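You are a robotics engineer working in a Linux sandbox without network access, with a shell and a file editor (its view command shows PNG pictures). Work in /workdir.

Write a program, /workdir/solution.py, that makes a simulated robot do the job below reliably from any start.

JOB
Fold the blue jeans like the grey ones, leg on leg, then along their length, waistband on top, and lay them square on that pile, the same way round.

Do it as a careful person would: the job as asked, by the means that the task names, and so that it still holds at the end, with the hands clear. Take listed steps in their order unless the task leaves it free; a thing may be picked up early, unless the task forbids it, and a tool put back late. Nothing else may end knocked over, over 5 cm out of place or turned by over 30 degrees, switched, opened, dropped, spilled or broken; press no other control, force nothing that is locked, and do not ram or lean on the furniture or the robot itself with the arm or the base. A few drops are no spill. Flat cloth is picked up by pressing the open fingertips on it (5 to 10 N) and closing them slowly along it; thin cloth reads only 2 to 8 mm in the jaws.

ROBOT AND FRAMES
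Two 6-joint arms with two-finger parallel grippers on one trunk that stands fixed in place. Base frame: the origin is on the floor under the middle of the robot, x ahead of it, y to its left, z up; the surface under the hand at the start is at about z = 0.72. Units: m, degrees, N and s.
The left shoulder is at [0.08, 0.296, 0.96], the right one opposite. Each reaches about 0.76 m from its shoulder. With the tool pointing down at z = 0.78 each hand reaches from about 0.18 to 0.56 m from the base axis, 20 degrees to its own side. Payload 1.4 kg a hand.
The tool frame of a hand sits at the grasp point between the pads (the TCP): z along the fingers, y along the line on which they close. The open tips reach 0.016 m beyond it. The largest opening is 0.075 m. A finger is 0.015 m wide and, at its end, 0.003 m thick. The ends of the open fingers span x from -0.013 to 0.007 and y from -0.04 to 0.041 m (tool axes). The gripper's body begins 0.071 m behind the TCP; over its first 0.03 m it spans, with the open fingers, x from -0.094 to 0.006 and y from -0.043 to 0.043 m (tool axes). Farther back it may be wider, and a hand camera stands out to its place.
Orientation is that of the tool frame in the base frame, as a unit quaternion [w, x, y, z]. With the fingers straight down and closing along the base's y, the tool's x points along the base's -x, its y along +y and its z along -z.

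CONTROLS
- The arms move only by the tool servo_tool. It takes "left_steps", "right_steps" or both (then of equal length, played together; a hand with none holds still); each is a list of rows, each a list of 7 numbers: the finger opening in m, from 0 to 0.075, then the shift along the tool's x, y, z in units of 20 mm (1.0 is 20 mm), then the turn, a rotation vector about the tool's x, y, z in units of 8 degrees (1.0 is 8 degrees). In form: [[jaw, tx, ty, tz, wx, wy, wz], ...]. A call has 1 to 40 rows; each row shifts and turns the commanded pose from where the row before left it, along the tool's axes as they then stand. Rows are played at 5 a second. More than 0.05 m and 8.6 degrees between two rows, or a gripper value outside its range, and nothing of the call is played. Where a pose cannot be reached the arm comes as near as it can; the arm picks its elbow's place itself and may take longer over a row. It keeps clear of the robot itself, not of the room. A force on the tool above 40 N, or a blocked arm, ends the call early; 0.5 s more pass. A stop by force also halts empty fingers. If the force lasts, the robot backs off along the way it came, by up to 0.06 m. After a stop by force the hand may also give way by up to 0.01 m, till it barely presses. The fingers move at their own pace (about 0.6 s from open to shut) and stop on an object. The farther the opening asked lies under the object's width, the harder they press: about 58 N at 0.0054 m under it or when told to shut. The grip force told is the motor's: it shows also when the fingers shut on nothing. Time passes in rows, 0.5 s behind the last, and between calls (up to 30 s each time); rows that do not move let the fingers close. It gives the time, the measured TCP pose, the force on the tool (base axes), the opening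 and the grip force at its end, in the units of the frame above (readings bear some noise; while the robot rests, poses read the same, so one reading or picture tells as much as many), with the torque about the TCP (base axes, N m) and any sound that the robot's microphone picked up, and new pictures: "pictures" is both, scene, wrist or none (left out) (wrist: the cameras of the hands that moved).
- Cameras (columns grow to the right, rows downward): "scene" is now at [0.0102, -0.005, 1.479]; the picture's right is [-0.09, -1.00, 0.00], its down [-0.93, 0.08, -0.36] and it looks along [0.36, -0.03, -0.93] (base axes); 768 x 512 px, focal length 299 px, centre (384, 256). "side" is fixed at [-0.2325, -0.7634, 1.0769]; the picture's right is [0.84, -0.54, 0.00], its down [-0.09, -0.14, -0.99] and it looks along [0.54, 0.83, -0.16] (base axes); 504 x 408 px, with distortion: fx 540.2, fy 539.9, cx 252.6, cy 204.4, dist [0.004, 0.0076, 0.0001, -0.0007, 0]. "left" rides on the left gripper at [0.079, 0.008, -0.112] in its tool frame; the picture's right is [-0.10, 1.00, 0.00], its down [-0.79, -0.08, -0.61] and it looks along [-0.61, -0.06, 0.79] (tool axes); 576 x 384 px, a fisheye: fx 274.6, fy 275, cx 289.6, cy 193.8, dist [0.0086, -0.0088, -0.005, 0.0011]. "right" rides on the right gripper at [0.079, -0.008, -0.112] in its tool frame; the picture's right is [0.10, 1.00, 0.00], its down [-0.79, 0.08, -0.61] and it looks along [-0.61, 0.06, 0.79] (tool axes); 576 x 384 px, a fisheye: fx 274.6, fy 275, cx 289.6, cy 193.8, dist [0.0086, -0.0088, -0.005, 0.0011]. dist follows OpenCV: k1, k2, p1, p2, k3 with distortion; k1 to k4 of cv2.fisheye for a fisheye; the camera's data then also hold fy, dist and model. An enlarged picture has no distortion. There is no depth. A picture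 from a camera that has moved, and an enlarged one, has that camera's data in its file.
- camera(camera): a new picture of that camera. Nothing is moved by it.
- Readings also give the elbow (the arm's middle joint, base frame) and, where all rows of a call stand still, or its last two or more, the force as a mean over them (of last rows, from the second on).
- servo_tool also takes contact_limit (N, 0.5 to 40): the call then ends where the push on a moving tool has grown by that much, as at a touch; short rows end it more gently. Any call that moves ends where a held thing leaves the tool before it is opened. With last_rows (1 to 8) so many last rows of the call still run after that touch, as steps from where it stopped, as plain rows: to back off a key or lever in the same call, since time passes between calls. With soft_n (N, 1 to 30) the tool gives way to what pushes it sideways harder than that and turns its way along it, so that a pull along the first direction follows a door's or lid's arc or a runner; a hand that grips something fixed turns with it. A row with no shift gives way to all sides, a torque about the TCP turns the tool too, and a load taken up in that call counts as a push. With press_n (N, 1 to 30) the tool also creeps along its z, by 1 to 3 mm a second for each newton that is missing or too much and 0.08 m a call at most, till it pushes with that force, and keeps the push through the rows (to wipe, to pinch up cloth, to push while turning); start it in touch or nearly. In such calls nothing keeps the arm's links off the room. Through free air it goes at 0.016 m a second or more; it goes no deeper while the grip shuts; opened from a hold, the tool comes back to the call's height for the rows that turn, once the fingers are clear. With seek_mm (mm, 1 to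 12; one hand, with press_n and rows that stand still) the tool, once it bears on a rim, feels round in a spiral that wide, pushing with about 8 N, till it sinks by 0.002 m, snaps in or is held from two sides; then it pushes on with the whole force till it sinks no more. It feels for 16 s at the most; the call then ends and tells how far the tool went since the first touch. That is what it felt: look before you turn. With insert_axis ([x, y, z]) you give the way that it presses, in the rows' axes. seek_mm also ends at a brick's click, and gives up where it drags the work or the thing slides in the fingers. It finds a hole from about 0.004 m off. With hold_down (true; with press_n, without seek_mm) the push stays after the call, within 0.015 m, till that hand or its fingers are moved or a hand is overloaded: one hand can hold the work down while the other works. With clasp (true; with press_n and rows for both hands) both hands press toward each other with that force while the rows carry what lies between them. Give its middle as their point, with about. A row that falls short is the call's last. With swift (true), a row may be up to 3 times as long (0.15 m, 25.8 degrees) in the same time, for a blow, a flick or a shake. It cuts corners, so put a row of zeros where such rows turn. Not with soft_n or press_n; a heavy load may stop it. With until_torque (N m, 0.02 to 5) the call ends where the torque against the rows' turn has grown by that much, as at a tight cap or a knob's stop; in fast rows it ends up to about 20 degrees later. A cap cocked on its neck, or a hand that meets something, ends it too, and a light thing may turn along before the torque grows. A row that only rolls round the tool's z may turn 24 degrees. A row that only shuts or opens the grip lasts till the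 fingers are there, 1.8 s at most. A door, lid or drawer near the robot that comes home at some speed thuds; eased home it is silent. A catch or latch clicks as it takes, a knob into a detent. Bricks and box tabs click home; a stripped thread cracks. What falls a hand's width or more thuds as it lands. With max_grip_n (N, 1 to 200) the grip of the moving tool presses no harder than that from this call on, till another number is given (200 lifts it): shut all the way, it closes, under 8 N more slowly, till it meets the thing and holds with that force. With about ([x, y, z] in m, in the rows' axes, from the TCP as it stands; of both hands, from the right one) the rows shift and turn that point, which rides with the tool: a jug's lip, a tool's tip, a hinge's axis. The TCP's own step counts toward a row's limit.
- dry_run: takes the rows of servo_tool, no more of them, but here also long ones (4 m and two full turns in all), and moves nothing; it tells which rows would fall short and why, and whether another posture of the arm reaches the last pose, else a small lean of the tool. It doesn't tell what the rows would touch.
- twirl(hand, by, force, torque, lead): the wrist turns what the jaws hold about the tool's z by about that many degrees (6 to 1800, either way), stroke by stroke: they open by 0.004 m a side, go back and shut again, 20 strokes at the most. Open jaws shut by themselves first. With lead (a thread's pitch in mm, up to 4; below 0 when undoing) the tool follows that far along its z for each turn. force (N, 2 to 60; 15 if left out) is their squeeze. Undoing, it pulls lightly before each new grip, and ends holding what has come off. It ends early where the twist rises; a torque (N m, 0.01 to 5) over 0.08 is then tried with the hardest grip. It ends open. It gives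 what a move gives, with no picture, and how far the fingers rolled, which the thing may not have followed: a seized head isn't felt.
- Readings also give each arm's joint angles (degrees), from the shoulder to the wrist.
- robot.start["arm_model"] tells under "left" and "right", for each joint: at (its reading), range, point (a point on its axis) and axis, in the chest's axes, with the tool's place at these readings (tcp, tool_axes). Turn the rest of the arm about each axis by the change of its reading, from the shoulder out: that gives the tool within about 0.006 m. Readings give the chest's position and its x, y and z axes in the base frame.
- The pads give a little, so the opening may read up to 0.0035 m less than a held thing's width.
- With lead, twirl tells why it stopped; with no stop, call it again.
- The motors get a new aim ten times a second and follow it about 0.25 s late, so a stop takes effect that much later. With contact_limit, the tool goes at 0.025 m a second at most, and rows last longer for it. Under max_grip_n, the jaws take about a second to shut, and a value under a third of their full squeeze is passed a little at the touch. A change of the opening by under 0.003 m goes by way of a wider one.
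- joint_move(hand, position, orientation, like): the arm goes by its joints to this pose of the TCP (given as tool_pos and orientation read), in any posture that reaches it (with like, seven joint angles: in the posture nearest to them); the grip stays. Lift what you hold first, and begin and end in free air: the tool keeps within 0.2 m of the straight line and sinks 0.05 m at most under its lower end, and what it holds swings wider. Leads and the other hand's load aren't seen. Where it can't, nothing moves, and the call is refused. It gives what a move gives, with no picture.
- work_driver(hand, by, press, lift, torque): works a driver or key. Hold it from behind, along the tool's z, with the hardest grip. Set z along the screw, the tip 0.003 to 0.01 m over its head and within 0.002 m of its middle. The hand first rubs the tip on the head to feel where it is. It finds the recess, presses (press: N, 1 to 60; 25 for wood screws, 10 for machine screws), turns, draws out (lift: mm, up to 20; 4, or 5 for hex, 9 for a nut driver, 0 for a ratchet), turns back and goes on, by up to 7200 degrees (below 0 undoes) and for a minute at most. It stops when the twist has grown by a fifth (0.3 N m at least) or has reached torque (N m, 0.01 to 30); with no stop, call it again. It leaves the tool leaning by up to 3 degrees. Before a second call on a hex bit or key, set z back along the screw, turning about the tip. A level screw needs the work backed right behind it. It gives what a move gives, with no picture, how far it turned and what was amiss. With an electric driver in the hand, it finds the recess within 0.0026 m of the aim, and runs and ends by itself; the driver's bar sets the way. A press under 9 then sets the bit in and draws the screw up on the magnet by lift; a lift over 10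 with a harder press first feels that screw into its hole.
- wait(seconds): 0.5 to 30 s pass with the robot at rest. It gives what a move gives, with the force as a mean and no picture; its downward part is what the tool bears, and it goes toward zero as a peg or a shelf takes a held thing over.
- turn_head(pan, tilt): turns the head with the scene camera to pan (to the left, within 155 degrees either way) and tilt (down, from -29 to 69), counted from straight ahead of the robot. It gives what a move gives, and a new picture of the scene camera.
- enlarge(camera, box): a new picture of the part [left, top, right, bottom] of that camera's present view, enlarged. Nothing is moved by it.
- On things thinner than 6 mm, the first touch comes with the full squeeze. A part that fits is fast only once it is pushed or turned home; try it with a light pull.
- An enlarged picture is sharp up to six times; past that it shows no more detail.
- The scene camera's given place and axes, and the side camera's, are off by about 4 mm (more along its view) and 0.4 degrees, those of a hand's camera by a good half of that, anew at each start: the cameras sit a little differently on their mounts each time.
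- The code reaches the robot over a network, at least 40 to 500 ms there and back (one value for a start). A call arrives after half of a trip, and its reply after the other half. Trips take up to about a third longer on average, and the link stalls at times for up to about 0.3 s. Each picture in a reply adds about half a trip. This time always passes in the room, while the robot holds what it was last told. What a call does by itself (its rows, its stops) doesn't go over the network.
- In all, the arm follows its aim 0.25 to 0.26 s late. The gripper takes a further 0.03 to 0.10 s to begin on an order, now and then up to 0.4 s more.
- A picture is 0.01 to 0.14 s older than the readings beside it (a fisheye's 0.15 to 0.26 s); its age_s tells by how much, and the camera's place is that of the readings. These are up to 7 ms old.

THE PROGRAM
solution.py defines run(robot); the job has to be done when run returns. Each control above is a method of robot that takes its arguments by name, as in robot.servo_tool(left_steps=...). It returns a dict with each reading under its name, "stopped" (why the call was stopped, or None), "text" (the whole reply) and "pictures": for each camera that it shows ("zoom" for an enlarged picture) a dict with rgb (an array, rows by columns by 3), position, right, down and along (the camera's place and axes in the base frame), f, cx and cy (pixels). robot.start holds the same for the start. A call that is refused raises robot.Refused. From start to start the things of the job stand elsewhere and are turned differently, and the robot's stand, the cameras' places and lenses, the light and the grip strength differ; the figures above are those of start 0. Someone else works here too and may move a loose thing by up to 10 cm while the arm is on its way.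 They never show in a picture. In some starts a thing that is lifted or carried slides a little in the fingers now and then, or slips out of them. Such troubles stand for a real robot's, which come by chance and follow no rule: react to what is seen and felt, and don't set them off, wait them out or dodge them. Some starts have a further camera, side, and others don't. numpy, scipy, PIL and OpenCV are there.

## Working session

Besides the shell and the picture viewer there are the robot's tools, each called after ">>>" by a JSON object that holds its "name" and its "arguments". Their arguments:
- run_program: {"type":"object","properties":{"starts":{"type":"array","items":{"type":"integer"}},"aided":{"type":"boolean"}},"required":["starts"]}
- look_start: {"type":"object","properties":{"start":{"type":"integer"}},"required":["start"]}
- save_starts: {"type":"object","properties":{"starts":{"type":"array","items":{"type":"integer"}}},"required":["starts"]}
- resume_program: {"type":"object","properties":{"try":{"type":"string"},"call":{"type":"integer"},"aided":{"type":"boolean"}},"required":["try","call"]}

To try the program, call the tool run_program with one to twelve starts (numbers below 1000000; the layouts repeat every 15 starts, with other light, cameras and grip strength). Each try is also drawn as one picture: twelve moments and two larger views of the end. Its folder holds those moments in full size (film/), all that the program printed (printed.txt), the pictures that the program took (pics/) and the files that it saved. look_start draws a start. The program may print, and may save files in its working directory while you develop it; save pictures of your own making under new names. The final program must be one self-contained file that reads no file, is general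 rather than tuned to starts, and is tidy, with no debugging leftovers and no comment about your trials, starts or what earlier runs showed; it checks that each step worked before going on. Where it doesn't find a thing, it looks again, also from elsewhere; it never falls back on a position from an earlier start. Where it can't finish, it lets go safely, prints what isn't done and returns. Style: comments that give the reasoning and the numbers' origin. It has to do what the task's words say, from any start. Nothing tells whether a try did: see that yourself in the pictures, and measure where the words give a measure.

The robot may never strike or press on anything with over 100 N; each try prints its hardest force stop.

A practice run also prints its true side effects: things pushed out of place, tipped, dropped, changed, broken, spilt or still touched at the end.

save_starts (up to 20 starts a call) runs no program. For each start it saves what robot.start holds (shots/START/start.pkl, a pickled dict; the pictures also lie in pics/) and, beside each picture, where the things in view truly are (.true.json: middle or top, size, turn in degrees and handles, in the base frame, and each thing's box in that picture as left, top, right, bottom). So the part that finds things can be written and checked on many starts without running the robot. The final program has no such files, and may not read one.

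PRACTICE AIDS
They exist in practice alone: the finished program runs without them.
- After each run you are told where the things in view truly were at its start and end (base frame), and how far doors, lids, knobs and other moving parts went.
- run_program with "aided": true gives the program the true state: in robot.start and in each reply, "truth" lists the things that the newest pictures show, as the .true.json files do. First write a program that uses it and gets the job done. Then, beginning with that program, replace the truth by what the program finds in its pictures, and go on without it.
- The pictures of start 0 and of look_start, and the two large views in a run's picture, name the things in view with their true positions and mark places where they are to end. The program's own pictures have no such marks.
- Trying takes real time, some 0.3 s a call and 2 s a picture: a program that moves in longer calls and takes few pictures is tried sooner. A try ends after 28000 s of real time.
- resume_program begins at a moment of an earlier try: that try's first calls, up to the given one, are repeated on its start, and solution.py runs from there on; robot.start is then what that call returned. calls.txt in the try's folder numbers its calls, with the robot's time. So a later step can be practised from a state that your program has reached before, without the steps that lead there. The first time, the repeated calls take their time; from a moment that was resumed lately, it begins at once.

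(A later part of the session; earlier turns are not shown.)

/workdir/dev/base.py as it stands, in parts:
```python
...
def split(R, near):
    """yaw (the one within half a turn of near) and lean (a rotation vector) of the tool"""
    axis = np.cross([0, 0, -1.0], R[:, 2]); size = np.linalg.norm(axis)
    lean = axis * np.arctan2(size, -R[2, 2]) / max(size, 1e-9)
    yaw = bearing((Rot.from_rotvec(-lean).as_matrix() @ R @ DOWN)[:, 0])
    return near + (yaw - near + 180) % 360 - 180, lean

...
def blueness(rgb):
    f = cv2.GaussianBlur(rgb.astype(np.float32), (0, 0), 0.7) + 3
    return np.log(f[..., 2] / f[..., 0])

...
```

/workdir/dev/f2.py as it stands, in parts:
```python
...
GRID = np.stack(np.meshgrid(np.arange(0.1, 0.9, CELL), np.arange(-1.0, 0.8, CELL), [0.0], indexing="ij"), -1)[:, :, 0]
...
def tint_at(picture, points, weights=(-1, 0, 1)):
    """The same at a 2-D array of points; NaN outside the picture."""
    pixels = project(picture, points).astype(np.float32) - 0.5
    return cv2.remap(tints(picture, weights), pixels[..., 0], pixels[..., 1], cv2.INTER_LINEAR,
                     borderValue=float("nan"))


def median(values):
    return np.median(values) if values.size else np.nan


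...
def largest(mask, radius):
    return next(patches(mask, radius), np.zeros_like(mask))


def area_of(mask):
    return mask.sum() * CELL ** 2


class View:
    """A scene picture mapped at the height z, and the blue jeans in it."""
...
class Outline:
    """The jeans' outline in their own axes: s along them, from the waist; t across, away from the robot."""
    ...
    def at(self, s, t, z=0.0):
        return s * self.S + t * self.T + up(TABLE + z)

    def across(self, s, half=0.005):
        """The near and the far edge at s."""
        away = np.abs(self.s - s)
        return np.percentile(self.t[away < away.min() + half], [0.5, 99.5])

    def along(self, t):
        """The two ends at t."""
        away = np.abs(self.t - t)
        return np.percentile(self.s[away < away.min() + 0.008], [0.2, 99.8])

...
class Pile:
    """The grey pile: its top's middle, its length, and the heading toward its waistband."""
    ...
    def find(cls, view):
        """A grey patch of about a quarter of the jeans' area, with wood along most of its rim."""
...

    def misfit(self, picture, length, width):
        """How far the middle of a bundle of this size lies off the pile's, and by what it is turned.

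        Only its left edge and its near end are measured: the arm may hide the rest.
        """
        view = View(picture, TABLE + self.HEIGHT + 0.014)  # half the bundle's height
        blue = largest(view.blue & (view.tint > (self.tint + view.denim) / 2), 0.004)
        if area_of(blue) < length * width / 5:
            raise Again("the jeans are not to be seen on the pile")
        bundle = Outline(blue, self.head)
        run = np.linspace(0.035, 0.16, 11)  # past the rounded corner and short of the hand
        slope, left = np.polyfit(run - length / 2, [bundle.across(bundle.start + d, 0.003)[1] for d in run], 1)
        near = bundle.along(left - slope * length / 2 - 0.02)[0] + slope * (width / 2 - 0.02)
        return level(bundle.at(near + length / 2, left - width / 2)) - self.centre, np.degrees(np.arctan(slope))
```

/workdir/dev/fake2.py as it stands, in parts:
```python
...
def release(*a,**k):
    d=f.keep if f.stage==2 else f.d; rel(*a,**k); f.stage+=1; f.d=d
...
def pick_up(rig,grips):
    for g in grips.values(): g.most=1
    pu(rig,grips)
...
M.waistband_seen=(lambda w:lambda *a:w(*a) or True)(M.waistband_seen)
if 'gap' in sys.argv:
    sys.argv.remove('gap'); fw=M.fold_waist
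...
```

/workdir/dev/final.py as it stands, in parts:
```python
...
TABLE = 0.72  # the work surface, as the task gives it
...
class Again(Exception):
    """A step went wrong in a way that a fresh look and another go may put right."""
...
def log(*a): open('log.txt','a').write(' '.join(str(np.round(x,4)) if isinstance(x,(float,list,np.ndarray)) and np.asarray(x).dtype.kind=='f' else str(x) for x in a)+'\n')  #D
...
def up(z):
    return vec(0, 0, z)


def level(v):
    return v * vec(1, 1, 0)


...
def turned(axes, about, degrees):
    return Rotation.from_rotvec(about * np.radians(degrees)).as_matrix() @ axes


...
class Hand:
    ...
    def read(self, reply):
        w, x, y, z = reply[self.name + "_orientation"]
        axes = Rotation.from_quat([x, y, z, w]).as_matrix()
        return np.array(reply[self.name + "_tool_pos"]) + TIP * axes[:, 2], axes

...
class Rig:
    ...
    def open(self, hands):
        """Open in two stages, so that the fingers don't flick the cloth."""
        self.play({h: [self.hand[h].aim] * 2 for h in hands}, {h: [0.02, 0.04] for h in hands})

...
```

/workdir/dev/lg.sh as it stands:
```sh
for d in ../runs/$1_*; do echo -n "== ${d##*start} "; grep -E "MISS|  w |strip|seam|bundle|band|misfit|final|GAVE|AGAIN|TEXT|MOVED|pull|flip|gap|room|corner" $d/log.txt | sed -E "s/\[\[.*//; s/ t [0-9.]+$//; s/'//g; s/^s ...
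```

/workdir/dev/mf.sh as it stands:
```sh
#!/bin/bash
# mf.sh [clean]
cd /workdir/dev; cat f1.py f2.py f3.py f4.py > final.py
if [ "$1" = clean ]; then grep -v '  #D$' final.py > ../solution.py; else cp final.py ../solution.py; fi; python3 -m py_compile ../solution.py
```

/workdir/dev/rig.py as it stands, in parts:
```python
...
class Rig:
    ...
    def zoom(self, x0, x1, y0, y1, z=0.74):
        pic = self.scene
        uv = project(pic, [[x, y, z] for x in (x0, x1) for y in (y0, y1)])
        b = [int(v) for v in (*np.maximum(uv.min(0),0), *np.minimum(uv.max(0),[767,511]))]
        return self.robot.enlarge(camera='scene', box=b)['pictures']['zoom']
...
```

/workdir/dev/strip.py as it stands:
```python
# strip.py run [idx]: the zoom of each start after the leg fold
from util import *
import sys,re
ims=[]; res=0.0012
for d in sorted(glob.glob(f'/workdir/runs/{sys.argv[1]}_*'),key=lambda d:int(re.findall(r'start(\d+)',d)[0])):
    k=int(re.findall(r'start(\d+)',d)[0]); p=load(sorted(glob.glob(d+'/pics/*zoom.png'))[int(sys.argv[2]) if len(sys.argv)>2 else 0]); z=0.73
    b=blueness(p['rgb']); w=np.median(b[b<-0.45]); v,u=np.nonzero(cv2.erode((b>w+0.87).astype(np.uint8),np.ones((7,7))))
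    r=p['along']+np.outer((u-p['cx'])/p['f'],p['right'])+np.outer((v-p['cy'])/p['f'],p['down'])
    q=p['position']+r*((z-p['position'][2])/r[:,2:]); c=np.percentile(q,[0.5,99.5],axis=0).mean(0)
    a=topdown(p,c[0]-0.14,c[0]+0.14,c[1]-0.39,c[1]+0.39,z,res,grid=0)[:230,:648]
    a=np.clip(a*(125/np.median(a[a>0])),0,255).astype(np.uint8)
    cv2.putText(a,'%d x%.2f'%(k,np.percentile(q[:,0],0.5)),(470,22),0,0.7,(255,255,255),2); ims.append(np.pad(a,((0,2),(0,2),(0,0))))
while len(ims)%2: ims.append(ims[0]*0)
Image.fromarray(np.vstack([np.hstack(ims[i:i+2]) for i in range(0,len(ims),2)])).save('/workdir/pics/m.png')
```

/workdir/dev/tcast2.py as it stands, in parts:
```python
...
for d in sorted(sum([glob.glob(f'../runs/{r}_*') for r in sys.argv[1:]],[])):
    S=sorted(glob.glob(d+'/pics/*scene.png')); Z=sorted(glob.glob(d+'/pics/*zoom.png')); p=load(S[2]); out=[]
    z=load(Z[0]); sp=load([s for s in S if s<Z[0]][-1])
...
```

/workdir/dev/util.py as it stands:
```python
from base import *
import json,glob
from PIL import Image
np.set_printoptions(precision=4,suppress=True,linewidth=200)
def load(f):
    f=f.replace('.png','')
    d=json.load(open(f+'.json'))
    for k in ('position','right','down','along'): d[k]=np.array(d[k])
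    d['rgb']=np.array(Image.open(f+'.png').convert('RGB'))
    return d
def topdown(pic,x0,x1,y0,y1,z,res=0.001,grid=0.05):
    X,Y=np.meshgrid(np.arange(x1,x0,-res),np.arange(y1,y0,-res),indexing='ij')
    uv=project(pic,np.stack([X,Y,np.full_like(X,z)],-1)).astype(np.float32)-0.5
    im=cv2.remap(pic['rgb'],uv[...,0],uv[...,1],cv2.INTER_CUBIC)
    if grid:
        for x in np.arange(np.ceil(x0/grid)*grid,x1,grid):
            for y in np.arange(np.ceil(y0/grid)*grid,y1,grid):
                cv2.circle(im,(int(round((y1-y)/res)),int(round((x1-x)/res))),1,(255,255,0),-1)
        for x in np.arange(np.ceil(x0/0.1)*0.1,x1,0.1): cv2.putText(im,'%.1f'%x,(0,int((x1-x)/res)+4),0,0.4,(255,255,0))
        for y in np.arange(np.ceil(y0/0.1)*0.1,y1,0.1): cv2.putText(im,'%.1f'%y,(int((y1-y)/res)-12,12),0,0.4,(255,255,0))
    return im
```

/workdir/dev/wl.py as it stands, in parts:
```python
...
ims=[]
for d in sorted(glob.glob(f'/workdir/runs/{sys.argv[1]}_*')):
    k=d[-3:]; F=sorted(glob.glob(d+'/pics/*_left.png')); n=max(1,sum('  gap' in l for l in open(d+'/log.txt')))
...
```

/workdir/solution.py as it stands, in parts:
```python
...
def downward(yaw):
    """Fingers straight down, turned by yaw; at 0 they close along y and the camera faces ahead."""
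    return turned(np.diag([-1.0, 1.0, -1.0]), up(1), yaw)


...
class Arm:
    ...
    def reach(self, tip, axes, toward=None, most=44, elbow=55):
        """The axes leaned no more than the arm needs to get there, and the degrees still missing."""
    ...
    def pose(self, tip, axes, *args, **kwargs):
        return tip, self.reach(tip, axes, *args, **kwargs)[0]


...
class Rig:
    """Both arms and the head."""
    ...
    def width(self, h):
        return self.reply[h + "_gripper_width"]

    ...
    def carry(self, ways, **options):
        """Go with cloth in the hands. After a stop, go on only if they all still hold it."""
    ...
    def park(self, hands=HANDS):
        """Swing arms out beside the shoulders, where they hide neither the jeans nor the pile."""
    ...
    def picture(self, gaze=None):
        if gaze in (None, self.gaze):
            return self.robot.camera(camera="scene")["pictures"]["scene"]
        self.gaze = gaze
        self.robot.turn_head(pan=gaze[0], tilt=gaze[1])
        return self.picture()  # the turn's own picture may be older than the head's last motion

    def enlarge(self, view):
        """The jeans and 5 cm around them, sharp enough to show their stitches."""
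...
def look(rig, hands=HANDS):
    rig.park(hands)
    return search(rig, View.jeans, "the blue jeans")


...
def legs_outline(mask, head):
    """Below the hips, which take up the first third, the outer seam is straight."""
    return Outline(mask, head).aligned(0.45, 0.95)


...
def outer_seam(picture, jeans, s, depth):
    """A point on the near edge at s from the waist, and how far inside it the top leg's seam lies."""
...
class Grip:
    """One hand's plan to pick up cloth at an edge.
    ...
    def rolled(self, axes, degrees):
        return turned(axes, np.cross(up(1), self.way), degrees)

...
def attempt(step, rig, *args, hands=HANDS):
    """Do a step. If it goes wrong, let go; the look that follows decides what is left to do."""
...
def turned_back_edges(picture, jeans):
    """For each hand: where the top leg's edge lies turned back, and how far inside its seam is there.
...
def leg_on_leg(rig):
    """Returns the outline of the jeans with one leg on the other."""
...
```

View /workdir/pics/m.png

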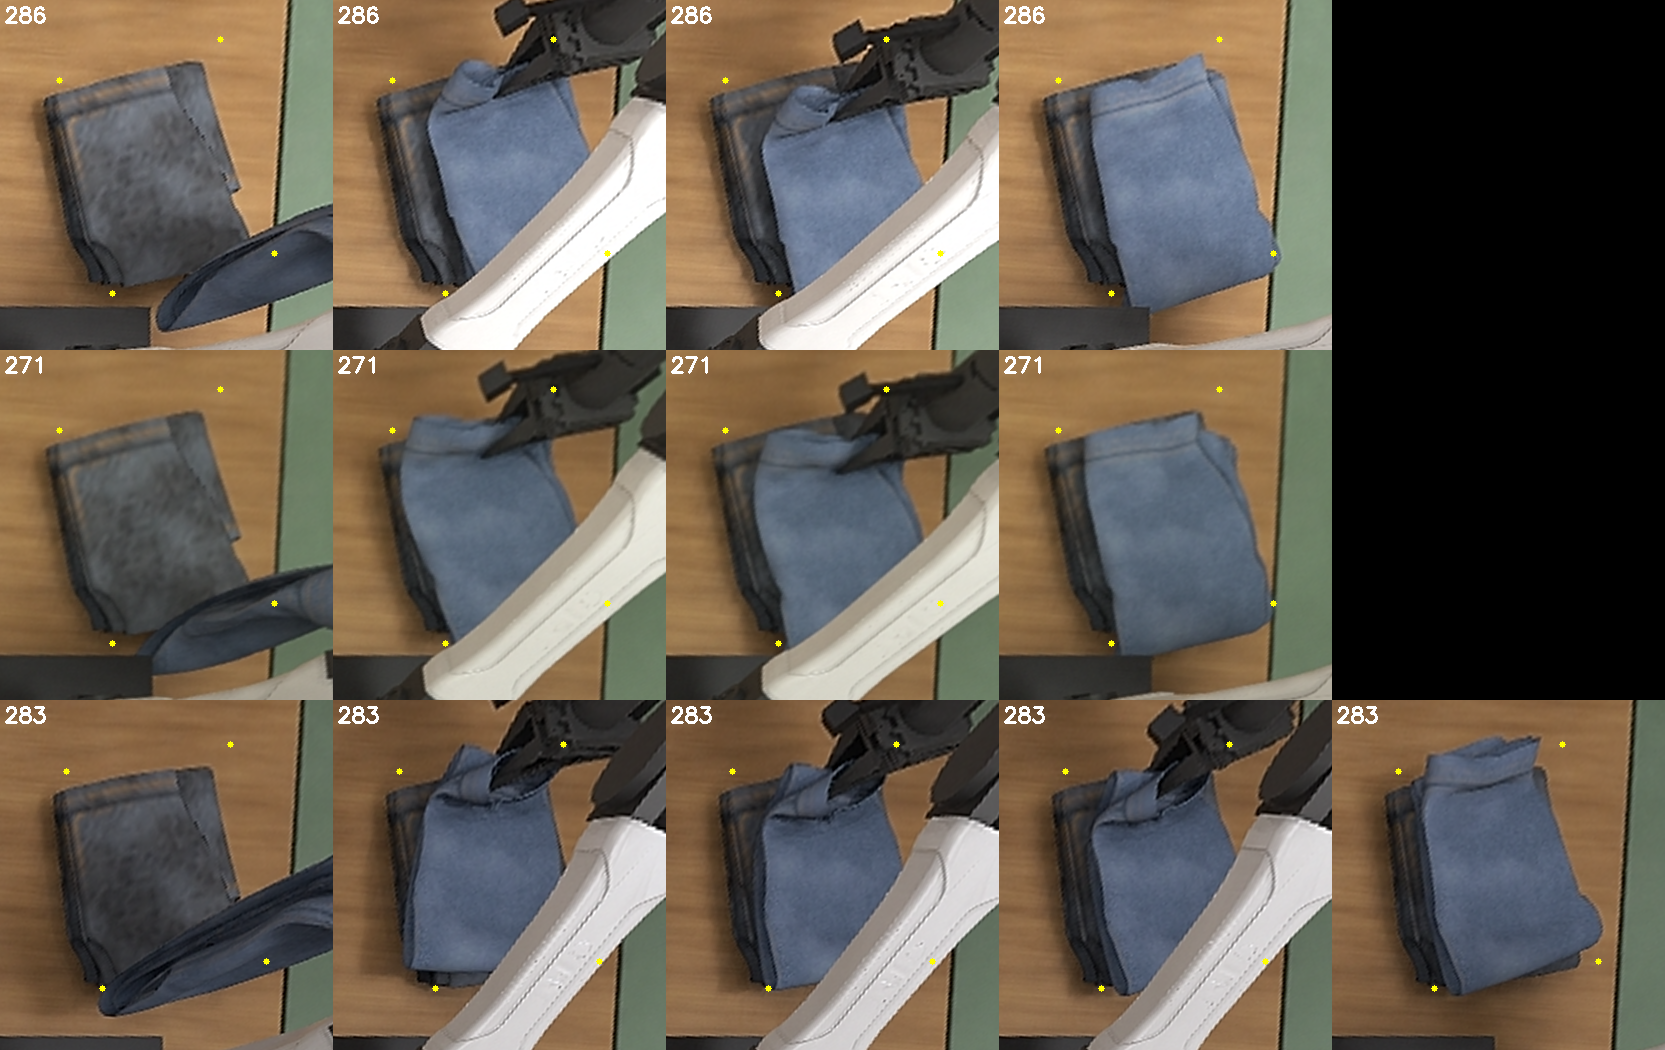

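```bash
cd /workdir/dev; python3 - <<'E'
s=open('f2.py').read()
def rep(a,b):
    global s
    assert s.count(a)==1,(a,s.count(a))
    s=s.replace(a,b)
a=s.index("    def misfit(")
s=s[:a]+'''    def misfit(self, picture, length, width):
        """How far the middle of a bundle of this size lies off the pile's, and by what it is turned.

        Only its left edge and its near end are measured: the arm may hide the rest.
        """
        height = self.HEIGHT + 0.014  # half-way up the bundle
        view = View(picture, TABLE + height)
        blue = largest(view.blue & (view.tint > (self.tint + view.denim) / 2), 0.004)
        if area_of(blue) < length * width / 5:
            raise Again("the jeans are not to be seen on the pile")
        bundle = Outline(blue, self.head)
        run = np.linspace(0.035, 0.16, 11)  # past the rounded corner and short of the hand
        slope, left = np.polyfit(run - length / 2, [bundle.across(bundle.start + d, 0.003)[1] for d in run], 1)
        t = left - slope * length / 2 - 0.02
        near = bundle.along(t)[0]
        middle = near + slope * (width / 2 - 0.02) + length / 2
        # Only the white arm has more blue light than denim. If it lies right behind that end, it
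        # hides the true one, which can't be further ahead than this.
        behind = tint_at(picture, bundle.at(near - 0.012, t, height)[None, None], (0, 0, 1)).item()
        log('  behind %.2f' % (behind - np.median(tint_at(picture, GRID + up(TABLE + height), (0, 0, 1))[blue])))  #D
        if behind > np.median(tint_at(picture, GRID + up(TABLE + height), (0, 0, 1))[blue]) + 0.2:
            middle = min(middle, self.centre @ bundle.S)
        return level(bundle.at(middle, left - width / 2)) - self.centre, np.degrees(np.arctan(slope))

'''
open('f2.py','w').write(s)
E
./mf.sh; cat > tmis.py <<'E'
import glob,sys,re,numpy as np
from util import load
import final as F
out=[]; F.log=lambda *a: out.append(a[0]) if 'behind' in a[0] else None
for d in sorted(sum([glob.glob(f'../runs/{r}_*') for r in sys.argv[1:]],[])):
    L=open(d+'/log.txt').read().split('\n'); n=sum('misfit' in l for l in L); S=sorted(glob.glob(d+'/pics/*scene.png'))
    if not n: continue
    num=lambda k:[float(x) for x in re.findall(r'-?\d+\.\d*',[l for l in L if l.startswith(k)][-1])]
    pile=F.Pile.find(F.View(load(S[-n-3]))); nf=num('  near far'); res=[]
    for f in S[-n-1:]:
        o,sk=pile.misfit(load(f),num('bundle')[0],nf[1]-nf[0]); res.append('%s (%d %d) %.0f'%(out[-1][9:],*(1000*o[:2]),sk))
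    print(d[-3:],int(d[-3:])%15,' | '.join(res))
E
python3 tmis.py 042 043 044
```

```text
Traceback (most recent call last):
  File "/workdir/dev/tmis.py", line 11, in <module>
    o,sk=pile.misfit(load(f),num('bundle')[0],nf[1]-nf[0]); res.append('%s (%d %d) %.0f'%(out[-1][9:],*(1000*o[:2]),sk))
         ^^^^^^^^^^^
AttributeError: 'NoneType' object has no attribute 'misfit'
```

```bash
cd /workdir/dev; sed -i "s/pile=F.Pile.find(F.View(load(S\[-n-3\])));/pile=F.Pile.find(F.View(load(S[2])));/" tmis.py; python3 tmis.py 042 043 044 2>&1 | tail -40
```

```text
255 0 -0.60 (7 -1) 7 | -1.03 (6 0) 8
256 1 0.11 (21 14) 5 | 0.12 (8 4) 1 | -1.04 (-14 -1) 2
257 2 -0.97 (5 6) -10 | -1.29 (2 7) 1 | -0.57 (10 5) -2
258 3 -1.02 (-17 12) -9 | -1.08 (-1 1) -6 | -1.18 (1 1) -7
259 4 -1.24 (-4 13) 5 | -1.23 (-4 14) 3
260 5 -0.74 (-39 34) -13 | -0.73 (-22 4) -10 | -0.74 (-9 -5) -10 | -0.82 (-1 -4) -6
261 6 -0.81 (-5 -15) -10 | -0.84 (0 -1) -6 | -1.05 (0 -2) -6
262 7 -1.09 (-2 3) 1 | -1.36 (-2 3) -0
263 8 -1.35 (-9 10) 4 | -1.48 (-3 8) 3
264 9 -1.20 (0 15) 0 | -1.12 (-4 15) -1
265 10 -1.13 (-26 17) -1 | -1.36 (2 2) -1 | -1.21 (5 0) -2
266 11 -1.48 (1 3) 7 | -0.96 (3 3) 6
267 12 -0.86 (-16 15) 1 | -0.34 (14 -3) 2 | -0.64 (12 -3) 2
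268 13 -0.49 (24 6) 2 | -0.62 (12 5) 1 | -1.20 (12 5) 1
269 14 -0.87 (-9 -5) 0 | -1.11 (-4 -6) 1
270 0 -0.68 (8 -3) 6 | -1.08 (9 0) 6
271 1 0.14 (25 25) 7 | 0.14 (16 6) 3 | -1.07 (-6 -1) 1
272 2 -1.11 (40 4) -7 | -1.30 (2 4) -0 | -1.19 (-6 6) -1
273 3 -1.64 (4 20) -1 | -1.53 (0 1) 1 | -1.19 (-6 10) 25
274 4 -1.09 (-3 4) 5 | -1.08 (0 4) 4
275 5 -1.57 (-9 22) -1 | -1.15 (-2 3) -2 | -1.33 (-6 5) -1
276 6 -1.21 (26 1) 11 | -1.46 (8 -6) 4 | -1.18 (4 -6) 3
277 7 -0.21 (-183 139) -72 | -0.25 (-182 139) -72
278 8 -1.17 (-17 -9) -2 | -0.38 (3 -5) -1 | -0.41 (7 -6) -1
279 9 -1.12 (-3 -8) -5 | -1.18 (-1 -7) -4
280 10 -1.34 (-20 -6) 3 | -1.41 (-2 -2) 1 | -1.52 (-3 0) 2
281 11 -1.56 (-5 0) 4 | -1.14 (-1 -1) 5
283 13 -0.99 (14 12) -17 | -0.51 (0 1) -10 | -0.52 (1 0) -2 | -1.02 (2 2) -1
284 14 -0.95 (-8 -4) -4 | -1.12 (-3 -1) -2
285 0 -0.62 (0 -18) -1 | -1.11 (0 -15) -0
286 1 0.02 (38 0) 4 | 0.05 (15 0) 1 | -1.01 (-12 -3) 4
287 2 -1.13 (2 7) -4 | -0.79 (5 8) -4
288 3 -1.29 (-9 -1) -2 | -1.36 (-12 0) -2
290 5 -1.10 (-1 12) 2 | -1.23 (-4 13) 0
292 7 -0.66 (5 3) 2 | -1.25 (5 3) 0
```

```bash
cd /workdir/dev; python3 - <<'E'
s=open('f2.py').read()
a=s.index("        # Only the white arm has more"); b=s.index("        return level(bundle.at(middle")
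s=s[:a]+'''        # Wood and the pile's end have far less blue light than denim, the white arm has more. If it
        # lies right behind that end, it hides the true one, which may well be where it should.
        light = tint_at(picture, GRID + up(TABLE + height), (0, 0, 1))
        behind = np.linalg.norm(GRID - level(bundle.at(near - 0.02, t + 0.0)), axis=-1) < 0.005
        log('  behind %.2f' % (median(light[behind]) - median(light[blue])))  #D
        if median(light[behind]) > median(light[blue]) - 0.1:
            middle = min(middle, self.centre @ bundle.S)
'''.replace("t + 0.0","t")+s[b:]
open('f2.py','w').write(s)
E
./mf.sh; python3 tmis.py 042 043 044 2>&1 | tail -40
```

```text
255 0 -0.55 (7 -1) 7 | -1.01 (6 0) 8
256 1 0.10 (-2 8) 5 | 0.12 (0 1) 1 | -1.06 (-14 -1) 2
257 2 -1.15 (5 6) -10 | 0.17 (0 7) 1 | -1.18 (10 5) -2
258 3 -0.56 (-17 12) -9 | -0.74 (-1 1) -6 | -0.97 (1 1) -7
259 4 -0.73 (-4 13) 5 | -0.77 (-4 14) 3
260 5 -0.72 (-39 34) -13 | -0.70 (-22 4) -10 | -0.78 (-9 -5) -10 | -0.97 (-1 -4) -6
261 6 -0.53 (-5 -15) -10 | -0.57 (0 -1) -6 | -0.75 (0 -2) -6
262 7 -0.45 (-2 3) 1 | -1.11 (-2 3) -0
263 8 -1.18 (-9 10) 4 | -1.07 (-3 8) 3
264 9 -0.80 (0 15) 0 | -0.76 (-4 15) -1
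265 10 -0.79 (-26 17) -1 | -0.98 (2 2) -1 | -1.17 (5 0) -2
266 11 -1.21 (1 3) 7 | -1.49 (3 3) 6
267 12 -0.46 (-16 15) 1 | -0.92 (14 -3) 2 | -1.12 (12 -3) 2
268 13 -0.58 (24 6) 2 | -0.48 (12 5) 1 | -1.00 (12 5) 1
269 14 0.11 (-9 -5) 0 | -0.72 (-4 -6) 1
270 0 -0.60 (8 -3) 6 | -1.00 (9 0) 6
271 1 0.14 (-4 18) 7 | 0.15 (0 2) 3 | -1.11 (-6 -1) 1
272 2 -0.84 (40 4) -7 | -1.08 (2 4) -0 | -1.08 (-6 6) -1
273 3 -1.26 (4 20) -1 | -1.33 (0 1) 1 | -1.12 (-6 10) 25
274 4 -0.73 (-3 4) 5 | -0.84 (0 4) 4
275 5 -1.28 (-9 22) -1 | -1.23 (-2 3) -2 | -1.49 (-6 5) -1
276 6 0.38 (0 0) 11 | -0.98 (8 -6) 4 | -0.83 (4 -6) 3
277 7 -0.21 (-183 139) -72 | -0.25 (-182 139) -72
278 8 -0.85 (-17 -9) -2 | -0.49 (3 -5) -1 | -0.34 (7 -6) -1
279 9 -1.01 (-3 -8) -5 | -0.98 (-1 -7) -4
280 10 -1.17 (-20 -6) 3 | -1.18 (-2 -2) 1 | -1.32 (-3 0) 2
281 11 -1.21 (-5 0) 4 | -1.39 (-1 -1) 5
283 13 -0.69 (14 12) -17 | -0.51 (0 1) -10 | -0.26 (1 0) -2 | -1.00 (2 2) -1
284 14 -0.71 (-8 -4) -4 | -0.81 (-3 -1) -2
285 0 -0.52 (0 -18) -1 | -1.02 (0 -15) -0
286 1 0.02 (2 -9) 4 | 0.05 (0 -3) 1 | -1.06 (-12 -3) 4
287 2 -0.97 (2 7) -4 | -1.27 (5 8) -4
288 3 -0.71 (-9 -1) -2 | -0.79 (-12 0) -2
290 5 -1.07 (-1 12) 2 | -1.13 (-4 13) 0
292 7 -1.20 (5 3) 2 | -1.48 (5 3) 0
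```

```bash
cd /workdir/dev; python3 - <<'E'
s=open('f2.py').read()
s=s.replace("bundle.at(near - 0.02, t)), axis=-1) < 0.005","bundle.at(near - 0.01, t)), axis=-1) < 0.004").replace("median(light[blue]) - 0.1:","median(light[blue]) - 0.15:")
s=s.replace("""        # Wood and the pile's end have far less blue light than denim, the white arm has more. If it
        # lies right behind that end, it hides the true one, which may well be where it should.
""","""        # Wood and the pile's end have at most 70 % of denim's blue light, the white arm has more than
        # denim. If it lies right behind that end, it hides the true one, which may well be in place.
""")
open('f2.py','w').write(s)
E
./mf.sh; python3 tmis.py 042 043 044 2>&1 | grep -E " (-0\.[0-3]|0\.)"
```

```text
256 1 0.12 (-2 8) 5 | 0.12 (0 1) 1 | -1.06 (-14 -1) 2
267 12 -0.90 (-16 15) 1 | -0.35 (14 -3) 2 | -0.60 (12 -3) 2
271 1 0.14 (-4 18) 7 | 0.14 (0 2) 3 | -1.09 (-6 -1) 1
277 7 -0.21 (-183 139) -72 | -0.26 (-182 139) -72
286 1 0.02 (2 -9) 4 | 0.04 (0 -3) 1 | -0.98 (-12 -3) 4
```

```bash
cd /workdir/dev; python3 strip.py 044; grep -H -E "  off" ../runs/044*/log.txt ../runs/043*/log.txt | sed 's/.*start//; s/\/log.txt://'
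```

```text
279  off [ 0.0016  0.0059 -0.    ] [ 0.012  -0.0118  0.    ] drift 0.0038 -0.002
280  off [-0.0048 -0.0115  0.    ] [ 0.014   0.0054 -0.    ] drift 0.0119 -0.002
281  off [-0.0062 -0.015  -0.    ] [-0.0004  0.0026 -0.    ] drift 0.0139 -0.0023
282  off [-0.0126 -0.0002 -0.    ] [0.0049 0.0186 0.    ] drift 0.0083 -0.002
283  off [-0.0011  0.0025 -0.    ] [0.0097 0.0016 0.    ] drift 0.0047 -0.0019
284  off [ 0.0002  0.0082 -0.    ] [-0.0011 -0.0028 -0.    ] drift 0.0077 -0.002
285  off [-0.0003  0.0004  0.    ] [ 0.0084  0.0108 -0.    ] drift 0.0064 -0.0019
286  off [-0.0009  0.0056 -0.    ] [0.0141 0.0098 0.    ] drift 0.0139 -0.002
287  off [0.0087 0.0006 0.    ] [0.0188 0.0004 0.    ] drift 0.0114 -0.002
288  off [0.0016 0.0039 0.    ] [0.023  0.0067 0.    ] drift 0.0138 -0.002
290  off [ 0.0212 -0.0081  0.    ] [ 0.0152  0.0001 -0.    ] drift 0.0078 -0.0022
292  off [-0.0139 -0.0106 -0.    ] [-0.0065 -0.0076  0.    ] drift 0.0163 -0.0019
267  off [-0.0089  0.001  -0.    ] [ 0.0015 -0.0038  0.    ] drift 0.0064 -0.0019
268  off [-0.0118 -0.008  -0.    ] [ 0.0037 -0.0041  0.    ] drift 0.0136 -0.002
269  off [ 0.0076  0.0068 -0.    ] [ 0.0141 -0.0061 -0.    ] drift 0.0076 -0.002
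270  off [0.0141 0.0133 0.    ] [ 0.0078 -0.0082 -0.    ] drift 0.0103 -0.002
271  off [ 0.0103  0.0121 -0.    ] [ 0.0212 -0.0088  0.    ] drift 0.0078 -0.002
272  off [-0.0073 -0.029   0.    ] [ 0.004  -0.0005  0.    ] drift 0.0198 -0.0025
273  off [-0.0065  0.0082  0.    ] [-0.0003  0.0099  0.    ] drift 0.01 -0.0019
274  off [-0.0029  0.0012  0.    ] [-0.0002  0.0034 -0.    ] drift 0.011 -0.0021
275  off [ 0.0175 -0.0128  0.    ] [ 0.0135 -0.0101 -0.    ] drift 0.0062 -0.0022
276  off [ 0.0042 -0.0118  0.    ] [0.0173 0.0061 0.    ] drift 0.0102 -0.002
277  off [ 0.0044 -0.0003 -0.    ] [ 0.0088 -0.0015  0.    ] drift 0.0122 -0.002
278  off [-0.0121  0.0018  0.    ] [ 0.0091 -0.0014 -0.    ] drift 0.0284 -0.002
```

View /workdir/pics/m.png

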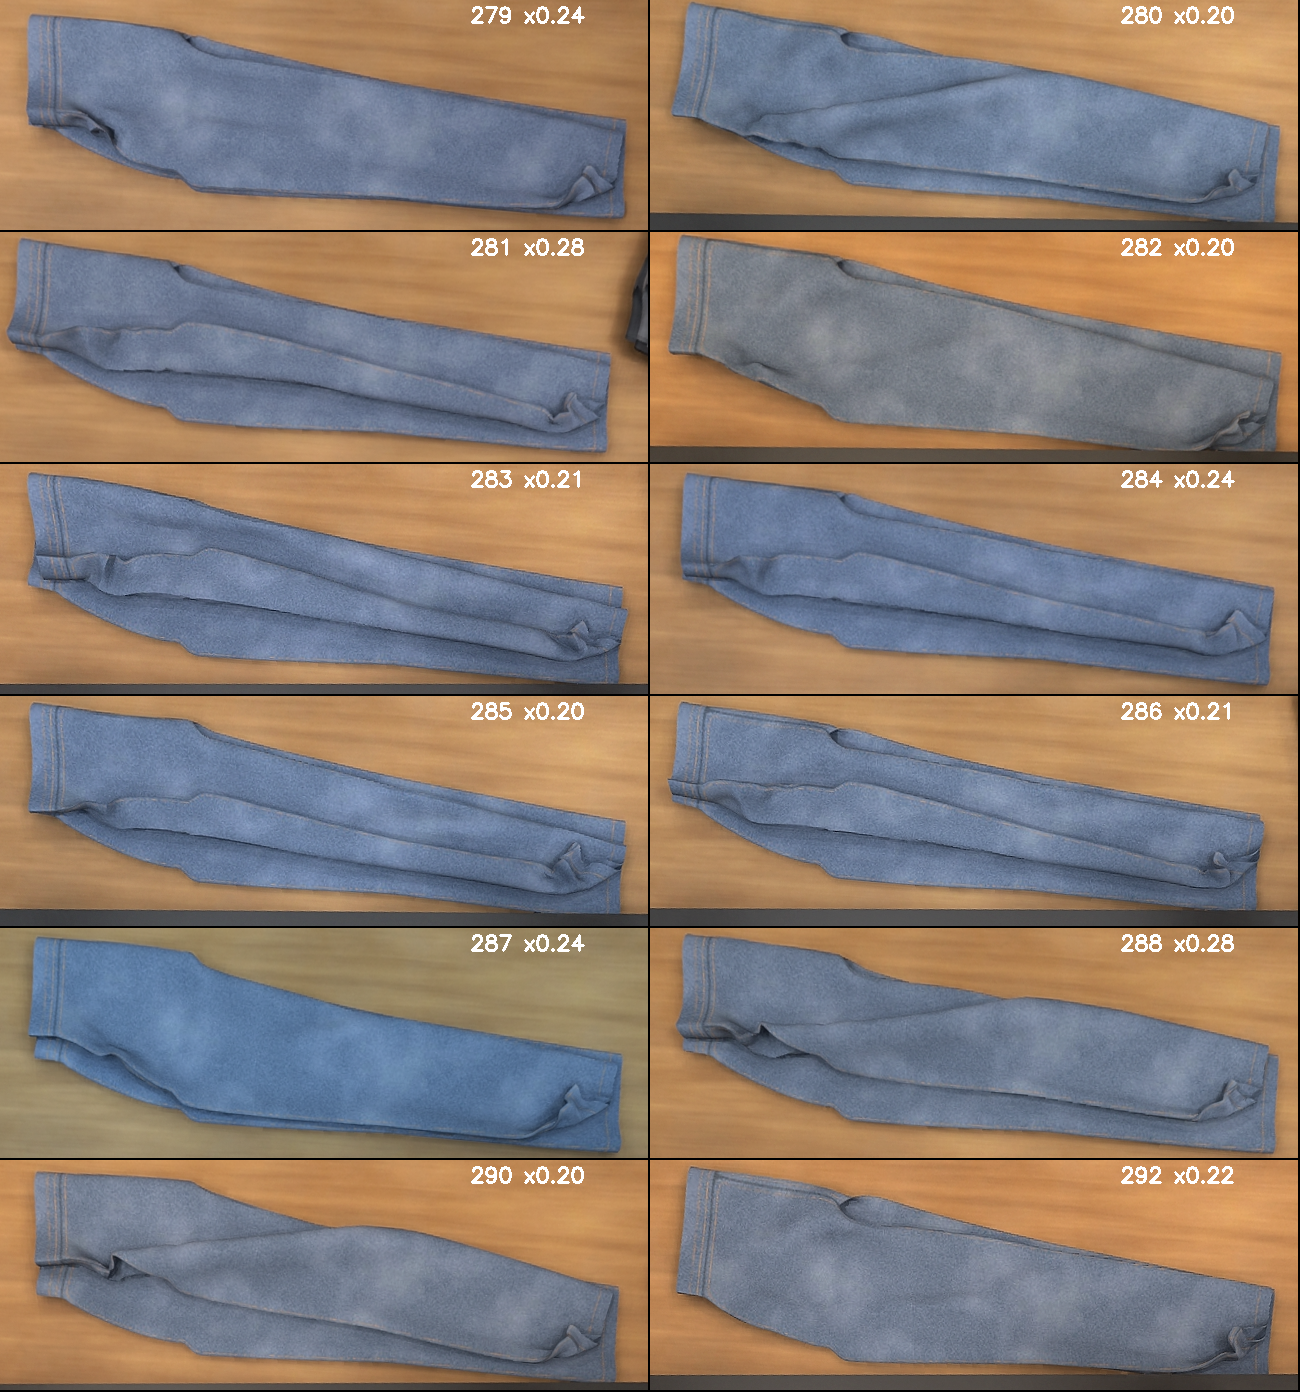

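```bash
cd /workdir/dev; cp f?.py bak/; cat > exp1.py <<'E'


def draw_out(rig, jeans, edge, inside):
    """Pinch the top leg alone, lightly and just inside its seam, and draw it to the near edge."""
    arm, opening, edge = rig.arm["left"], 0.03, level(edge) + up(TABLE + 0.003)

    def axes(tip, rolled):
        return rolled(arm.reach(tip, downward(jeans.head + 90))[0])

    hold = edge + jeans.T * (inside + 0.016) - jeans.S * opening / 2 + up(0.002)
    grip = Grip(hold, jeans.S, opening, axes, [(edge, -jeans.T, 0.004)], 0.0015, [0.005 * jeans.T] * 2, most=0.0065)
    pick_up(rig, {"left": grip})
    rig.picture()
    way = min(inside + 0.01, grip.held[0] - 0.232)
    poses = [arm.pose(grip.held - jeans.T * way * share + up(z), downward(jeans.head + 90)) for share, z in ((0.5, 0.025), (1, 0.02), (1, 0.008))]
    rig.carry({"left": poses}, step=0.012, rest=1)
    log('  drew %.3f' % way, rig.width('left'))
    release(rig, {"left": poses[-1]}, -jeans.T, 0.03, 0)


def run(robot):
    rig = Rig(robot)
    rig.park()
    jeans = leg_on_leg(rig)
    view = look(rig)
    edge, inside = outer_seam(rig.enlarge(view), jeans, 0.27, 0.14)
    if 0.018 < inside < 0.075:
        attempt(draw_out, rig, jeans, edge, inside, hands=["left"])
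        view = look(rig)
        jeans = legs_outline(view.blue, jeans.head)
        turned_back_edges(rig.enlarge(view), jeans)
E
./mf.sh; cat exp1.py >> ../solution.py; cd /workdir/dev; python3 - <<'E'
s=open('fake2.py').read()
s=s.replace("if 'gap' in sys.argv:","if 'tuck' in sys.argv:\n    sys.argv.remove('tuck'); os_=M.outer_seam; M.outer_seam=lambda *a:(os_(*a)[0],0.05)\nif 'gap' in sys.argv:")
open('fake2.py','w').write(s)
E
python3 fake2.py tuck 0 4 8 5; grep -E "drew|TEXT|AGAIN" log.txt
```

```text
start 0 time 54 calls 31
start 4 time 55 calls 31
start 8 time 56 calls 31
start 5 time 55 calls 31
  drew 0.060 0.011
  drew 0.060 0.011
  drew 0.060 0.011
  drew 0.060 0.011
```

```bash
cd /workdir; ls runs | tail -3; tail -32 solution.py; python3 -m py_compile solution.py && echo ok
```

```text
044_start288
044_start290
044_start292
        rig.let_go()


def draw_out(rig, jeans, edge, inside):
    """Pinch the top leg alone, lightly and just inside its seam, and draw it to the near edge."""
    arm, opening, edge = rig.arm["left"], 0.03, level(edge) + up(TABLE + 0.003)

    def axes(tip, rolled):
        return rolled(arm.reach(tip, downward(jeans.head + 90))[0])

    hold = edge + jeans.T * (inside + 0.016) - jeans.S * opening / 2 + up(0.002)
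    grip = Grip(hold, jeans.S, opening, axes, [(edge, -jeans.T, 0.004)], 0.0015, [0.005 * jeans.T] * 2, most=0.0065)
    pick_up(rig, {"left": grip})
    rig.picture()
    way = min(inside + 0.01, grip.held[0] - 0.232)
    poses = [arm.pose(grip.held - jeans.T * way * share + up(z), downward(jeans.head + 90)) for share, z in ((0.5, 0.025), (1, 0.02), (1, 0.008))]
    rig.carry({"left": poses}, step=0.012, rest=1)
    log('  drew %.3f' % way, rig.width('left'))
    release(rig, {"left": poses[-1]}, -jeans.T, 0.03, 0)


def run(robot):
    rig = Rig(robot)
    rig.park()
    jeans = leg_on_leg(rig)
    view = look(rig)
    edge, inside = outer_seam(rig.enlarge(view), jeans, 0.27, 0.14)
    if 0.018 < inside < 0.075:
        attempt(draw_out, rig, jeans, edge, inside, hands=["left"])
        view = look(rig)
        jeans = legs_outline(view.blue, jeans.head)
        turned_back_edges(rig.enlarge(view), jeans)
ok
```

>>> {"name": "run_program", "arguments": {"starts": [293,295,303,305,306,308,310,318,320,321,323,333], "aided": true}}

```text
start 293: the program ran to its end; ended at 81 s after 39 calls; force stops 0; side effects: none; picture: runs/045_start293/film.png
truly, at the start (base frame, m): blue jeans middle [0.523, 0.059, 0.724]; folded grey jeans middle [0.506, -0.447, 0.76], turned -105.0 degrees
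truly, at the end (base frame, m): blue jeans middle [0.414, 0.071, 0.726]; gold baseball topper middle [0.297, -0.917, 0.763], turned 45.0 degrees

start 295: the program ran to its end; ended at 97 s after 51 calls; force stops 0; side effects: none; picture: runs/045_start295/film.png
truly, at the start (base frame, m): blue jeans middle [0.417, 0.023, 0.724]
truly, at the end (base frame, m): blue jeans middle [0.303, 0.03, 0.727]; folded grey jeans middle [0.405, -0.505, 0.76], turned -108.0 degrees; folded grey jeans middle [0.413, -0.507, 0.733], turned -110.0 degrees; gold baseball topper middle [0.191, -0.952, 0.763], turned 45.0 degrees

start 303: the program ran to its end; ended at 95 s after 49 calls; force stops 0; side effects: none; picture: runs/045_start303/film.png
truly, at the start (base frame, m): blue jeans middle [0.487, 0.023, 0.724]
truly, at the end (base frame, m): blue jeans middle [0.379, 0.026, 0.727]; folded grey jeans middle [0.408, -0.523, 0.76], turned -92.0 degrees; folded grey jeans middle [0.416, -0.522, 0.733], turned -95.0 degrees

start 305: the program ran to its end; ended at 98 s after 48 calls; force stops 0; side effects: none; picture: runs/045_start305/film.png
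truly, at the start (base frame, m): blue jeans middle [0.417, -0.048, 0.724]; folded grey jeans middle [0.375, -0.574, 0.76], turned -112.0 degrees
truly, at the end (base frame, m): blue jeans middle [0.303, -0.036, 0.727]; folded grey jeans middle [0.375, -0.574, 0.76], turned -112.0 degrees; folded grey jeans middle [0.383, -0.576, 0.733], turned -115.0 degrees

start 306: the program ran to its end; ended at 75 s after 35 calls; force stops 0; side effects: none; picture: runs/045_start306/film.png
truly, at the start (base frame, m): blue jeans middle [0.452, -0.012, 0.724]
truly, at the end (base frame, m): blue jeans middle [0.339, -0.001, 0.727]; folded grey jeans middle [0.413, -0.549, 0.76], turned -87.0 degrees; folded grey jeans middle [0.421, -0.548, 0.733], turned -89.0 degrees

start 308: the program ran to its end; ended at 86 s after 39 calls; force stops 0; side effects: none; picture: runs/045_start308/film.png
truly, at the start (base frame, m): blue jeans middle [0.523, 0.059, 0.724]
truly, at the end (base frame, m): blue jeans middle [0.402, 0.065, 0.726]; gold baseball topper middle [0.297, -0.917, 0.763], turned 45.0 degrees

start 310: the program ran to its end; ended at 46 s after 22 calls; force stops 0; side effects: none; picture: runs/045_start310/film.png
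truly, at the start (base frame, m): blue jeans middle [0.417, 0.023, 0.724]
truly, at the end (base frame, m): blue jeans middle [0.301, 0.034, 0.727]; folded grey jeans middle [0.405, -0.505, 0.76], turned -108.0 degrees; folded grey jeans middle [0.413, -0.507, 0.733], turned -110.0 degrees; gold baseball topper middle [0.191, -0.952, 0.763], turned 45.0 degrees

start 318: the program ran to its end; ended at 133 s after 54 calls; force stops 0; side effects: none; picture: runs/045_start318/film.png
truly, at the start (base frame, m): blue jeans middle [0.487, 0.023, 0.724]
truly, at the end (base frame, m): blue jeans middle [0.378, 0.036, 0.727]; folded grey jeans middle [0.408, -0.523, 0.76], turned -92.0 degrees; folded grey jeans middle [0.416, -0.522, 0.733], turned -95.0 degrees

start 320: the program ran to its end; ended at 77 s after 35 calls; force stops 0; side effects: none; picture: runs/045_start320/film.png
truly, at the start (base frame, m): blue jeans middle [0.417, -0.048, 0.724]; folded grey jeans middle [0.375, -0.574, 0.76], turned -112.0 degrees
truly, at the end (base frame, m): blue jeans middle [0.302, -0.036, 0.727]; folded grey jeans middle [0.375, -0.574, 0.76], turned -112.0 degrees; folded grey jeans middle [0.383, -0.576, 0.733], turned -115.0 degrees

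start 321: the program ran to its end; ended at 58 s after 29 calls; force stops 0; side effects: none; picture: runs/045_start321/film.png
truly, at the start (base frame, m): blue jeans middle [0.452, -0.012, 0.724]; folded grey jeans middle [0.413, -0.549, 0.76], turned -87.0 degrees
truly, at the end (base frame, m): blue jeans middle [0.337, -0.005, 0.727]; folded grey jeans middle [0.413, -0.549, 0.76], turned -87.0 degrees; folded grey jeans middle [0.421, -0.548, 0.733], turned -89.0 degrees

start 323: the program ran to its end; ended at 83 s after 44 calls; force stops 0; side effects: none; picture: runs/045_start323/film.png
truly, at the start (base frame, m): blue jeans middle [0.523, 0.059, 0.724]
truly, at the end (base frame, m): blue jeans middle [0.412, 0.072, 0.728]; gold baseball topper middle [0.297, -0.917, 0.763], turned 45.0 degrees

start 333: the program ran to its end; ended at 69 s after 35 calls; force stops 0; side effects: none; picture: runs/045_start333/film.png
truly, at the start (base frame, m): blue jeans middle [0.487, 0.023, 0.724]; folded grey jeans middle [0.408, -0.523, 0.76], turned -92.0 degrees; folded grey jeans middle [0.416, -0.522, 0.733], turned -95.0 degrees
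truly, at the end (base frame, m): blue jeans middle [0.374, 0.032, 0.727]; folded grey jeans middle [0.408, -0.523, 0.76], turned -92.0 degrees; folded grey jeans middle [0.416, -0.522, 0.733], turned -95.0 degrees
```

```bash
cd /workdir/dev; sed -i 's/|gap|/|gap|drew|/' lg.sh; bash lg.sh 045 | sed -E 's/corner 0.0[0-9]+: [0-9:]+;//g' | cut -c1-900; cat > ba.py <<'E'
# ba.py run: before / after of the last step (last two zooms), only where it drew
from util import *
import sys,re
ims=[]; res=0.0012
for d in sorted(glob.glob(f'/workdir/runs/{sys.argv[1]}_*')):
  if 'drew' not in open(d+'/log.txt').read(): continue
  for f in sorted(glob.glob(d+'/pics/*zoom.png'))[-2:]:
    p=load(f); z=0.73
    b=blueness(p['rgb']); w=np.median(b[b<-0.45]); v,u=np.nonzero(cv2.erode((b>w+0.87).astype(np.uint8),np.ones((7,7))))
    r=p['along']+np.outer((u-p['cx'])/p['f'],p['right'])+np.outer((v-p['cy'])/p['f'],p['down'])
    q=p['position']+r*((z-p['position'][2])/r[:,2:]); c=np.percentile(q,[0.5,99.5],axis=0).mean(0)
    a=topdown(p,c[0]-0.14,c[0]+0.13,c[1]-0.39,c[1]+0.39,z,res,grid=0)[:220,:648]
    a=np.clip(a*(125/np.median(a[a>0])),0,255).astype(np.uint8)
    cv2.putText(a,d[-3:],(570,22),0,0.7,(255,255,255),2); ims.append(np.pad(a,((0,2),(0,2),(0,0))))
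Image.fromarray(np.vstack([np.hstack(ims[i:i+2]) for i in range(0,len(ims),2)])).save('/workdir/pics/m.png')
E
python3 ba.py 045
```

```text
== 293  w [L, R] [0.002 0.002]; MISS [L, R]; w [L, R] [0.0037 0.0054];strip 0.7096 0.103; 107:68; 125:83; 73:63;  strip 0.707 0.1108; 76:0; 14:0; 39:1;   15:0;
== 295  w [L, R] [0.0013 0.0057]; MISS [L]; w [L] [0.0029];strip 0.7139 0.1103; 31:51; 28:39; 20:137;   28:39; w [L] [0.0001]; MISS [L]; w [L] [0.0024]; drew 0.038 0.0024; 3:13; 11:61; 13:123;  
== 303  w [L, R] [0.0012 0.0051]; MISS [L]; w [L] [0.0044];strip 0.7176 0.1142; 47:24; 37:70; 32:117;   38:71; w [L] [0.0001]; MISS [L]; w [L] [0.0031]; drew 0.048 0.0031; 10:18; 11:35; 24:118;  
== 305  w [L, R] [0.0036 0.0044];strip 0.7146 0.113; 47:57; 39:85; 22:129;   39:88; w [L] [0.]; MISS [L]; w [L] [0.0021]; drew 0.049 0.0021; 14:63; 13:81; 15:112;  
== 306  w [L, R] [0.0055 0.0048];strip 0.7089 0.1117; 27:61; 24:84; 24:136;   24:85; w [L] [0.0023]; drew 0.034 0.0023; 11:64; 9:57; 16:120;  
== 308  w [L, R] [0.0021 0.0017]; MISS [L, R]; w [L, R] [0.0053 0.0071];strip 0.7081 0.1022; 111:80; 132:68; 76:56; strip 0.7103 0.1217; 112:0; 31:0; 22:1;   31:1;
== 310  w [L, R] [0.0037 0.0048];strip 0.7224 0.108; 7:36; 9:54; 6:80;   9:60;
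== 318  w [L, R] [0.0056 0.002 ]; MISS [R]; w [R] [0.0032];strip 0.7159 0.1088; 100:60; 119:75; 72:99;  strip 0.7148 0.1087; 20:76; 18:91; 7:45;   18:91; w [L] [0.0021]; drew 0.028 0.0021; 8:58; 5:19; 3:21;  
== 320  w [L, R] [0.0042 0.0043];strip 0.7161 0.1157; 41:66; 29:79; 23:129;   29:78; w [L] [0.0024]; drew 0.039 0.0024; 11:69; 12:72; 16:130;  
== 321  w [L, R] [0.0019 0.0054]; MISS [L]; w [L] [0.0087];strip 0.7128 0.109; 12:73; 13:83; 21:135;   13:85;
== 323  w [L, R] [0.005 0.0019]; MISS [R]; w [R] [0.0028];strip 0.7195 0.1087; 10:78; 30:57; 54:95;   30:61; w [L] [0.0023]; drew 0.040 0.0023; 75:1; 9:27; 48:100;  
== 333  w [L, R] [0.0029 0.0042];strip 0.721 0.1133; 36:75; 28:95; 24:126;   28:83; w [L] [0.0052]; drew 0.038 0.0052; 25:2; 5:10; 16:141;  
```

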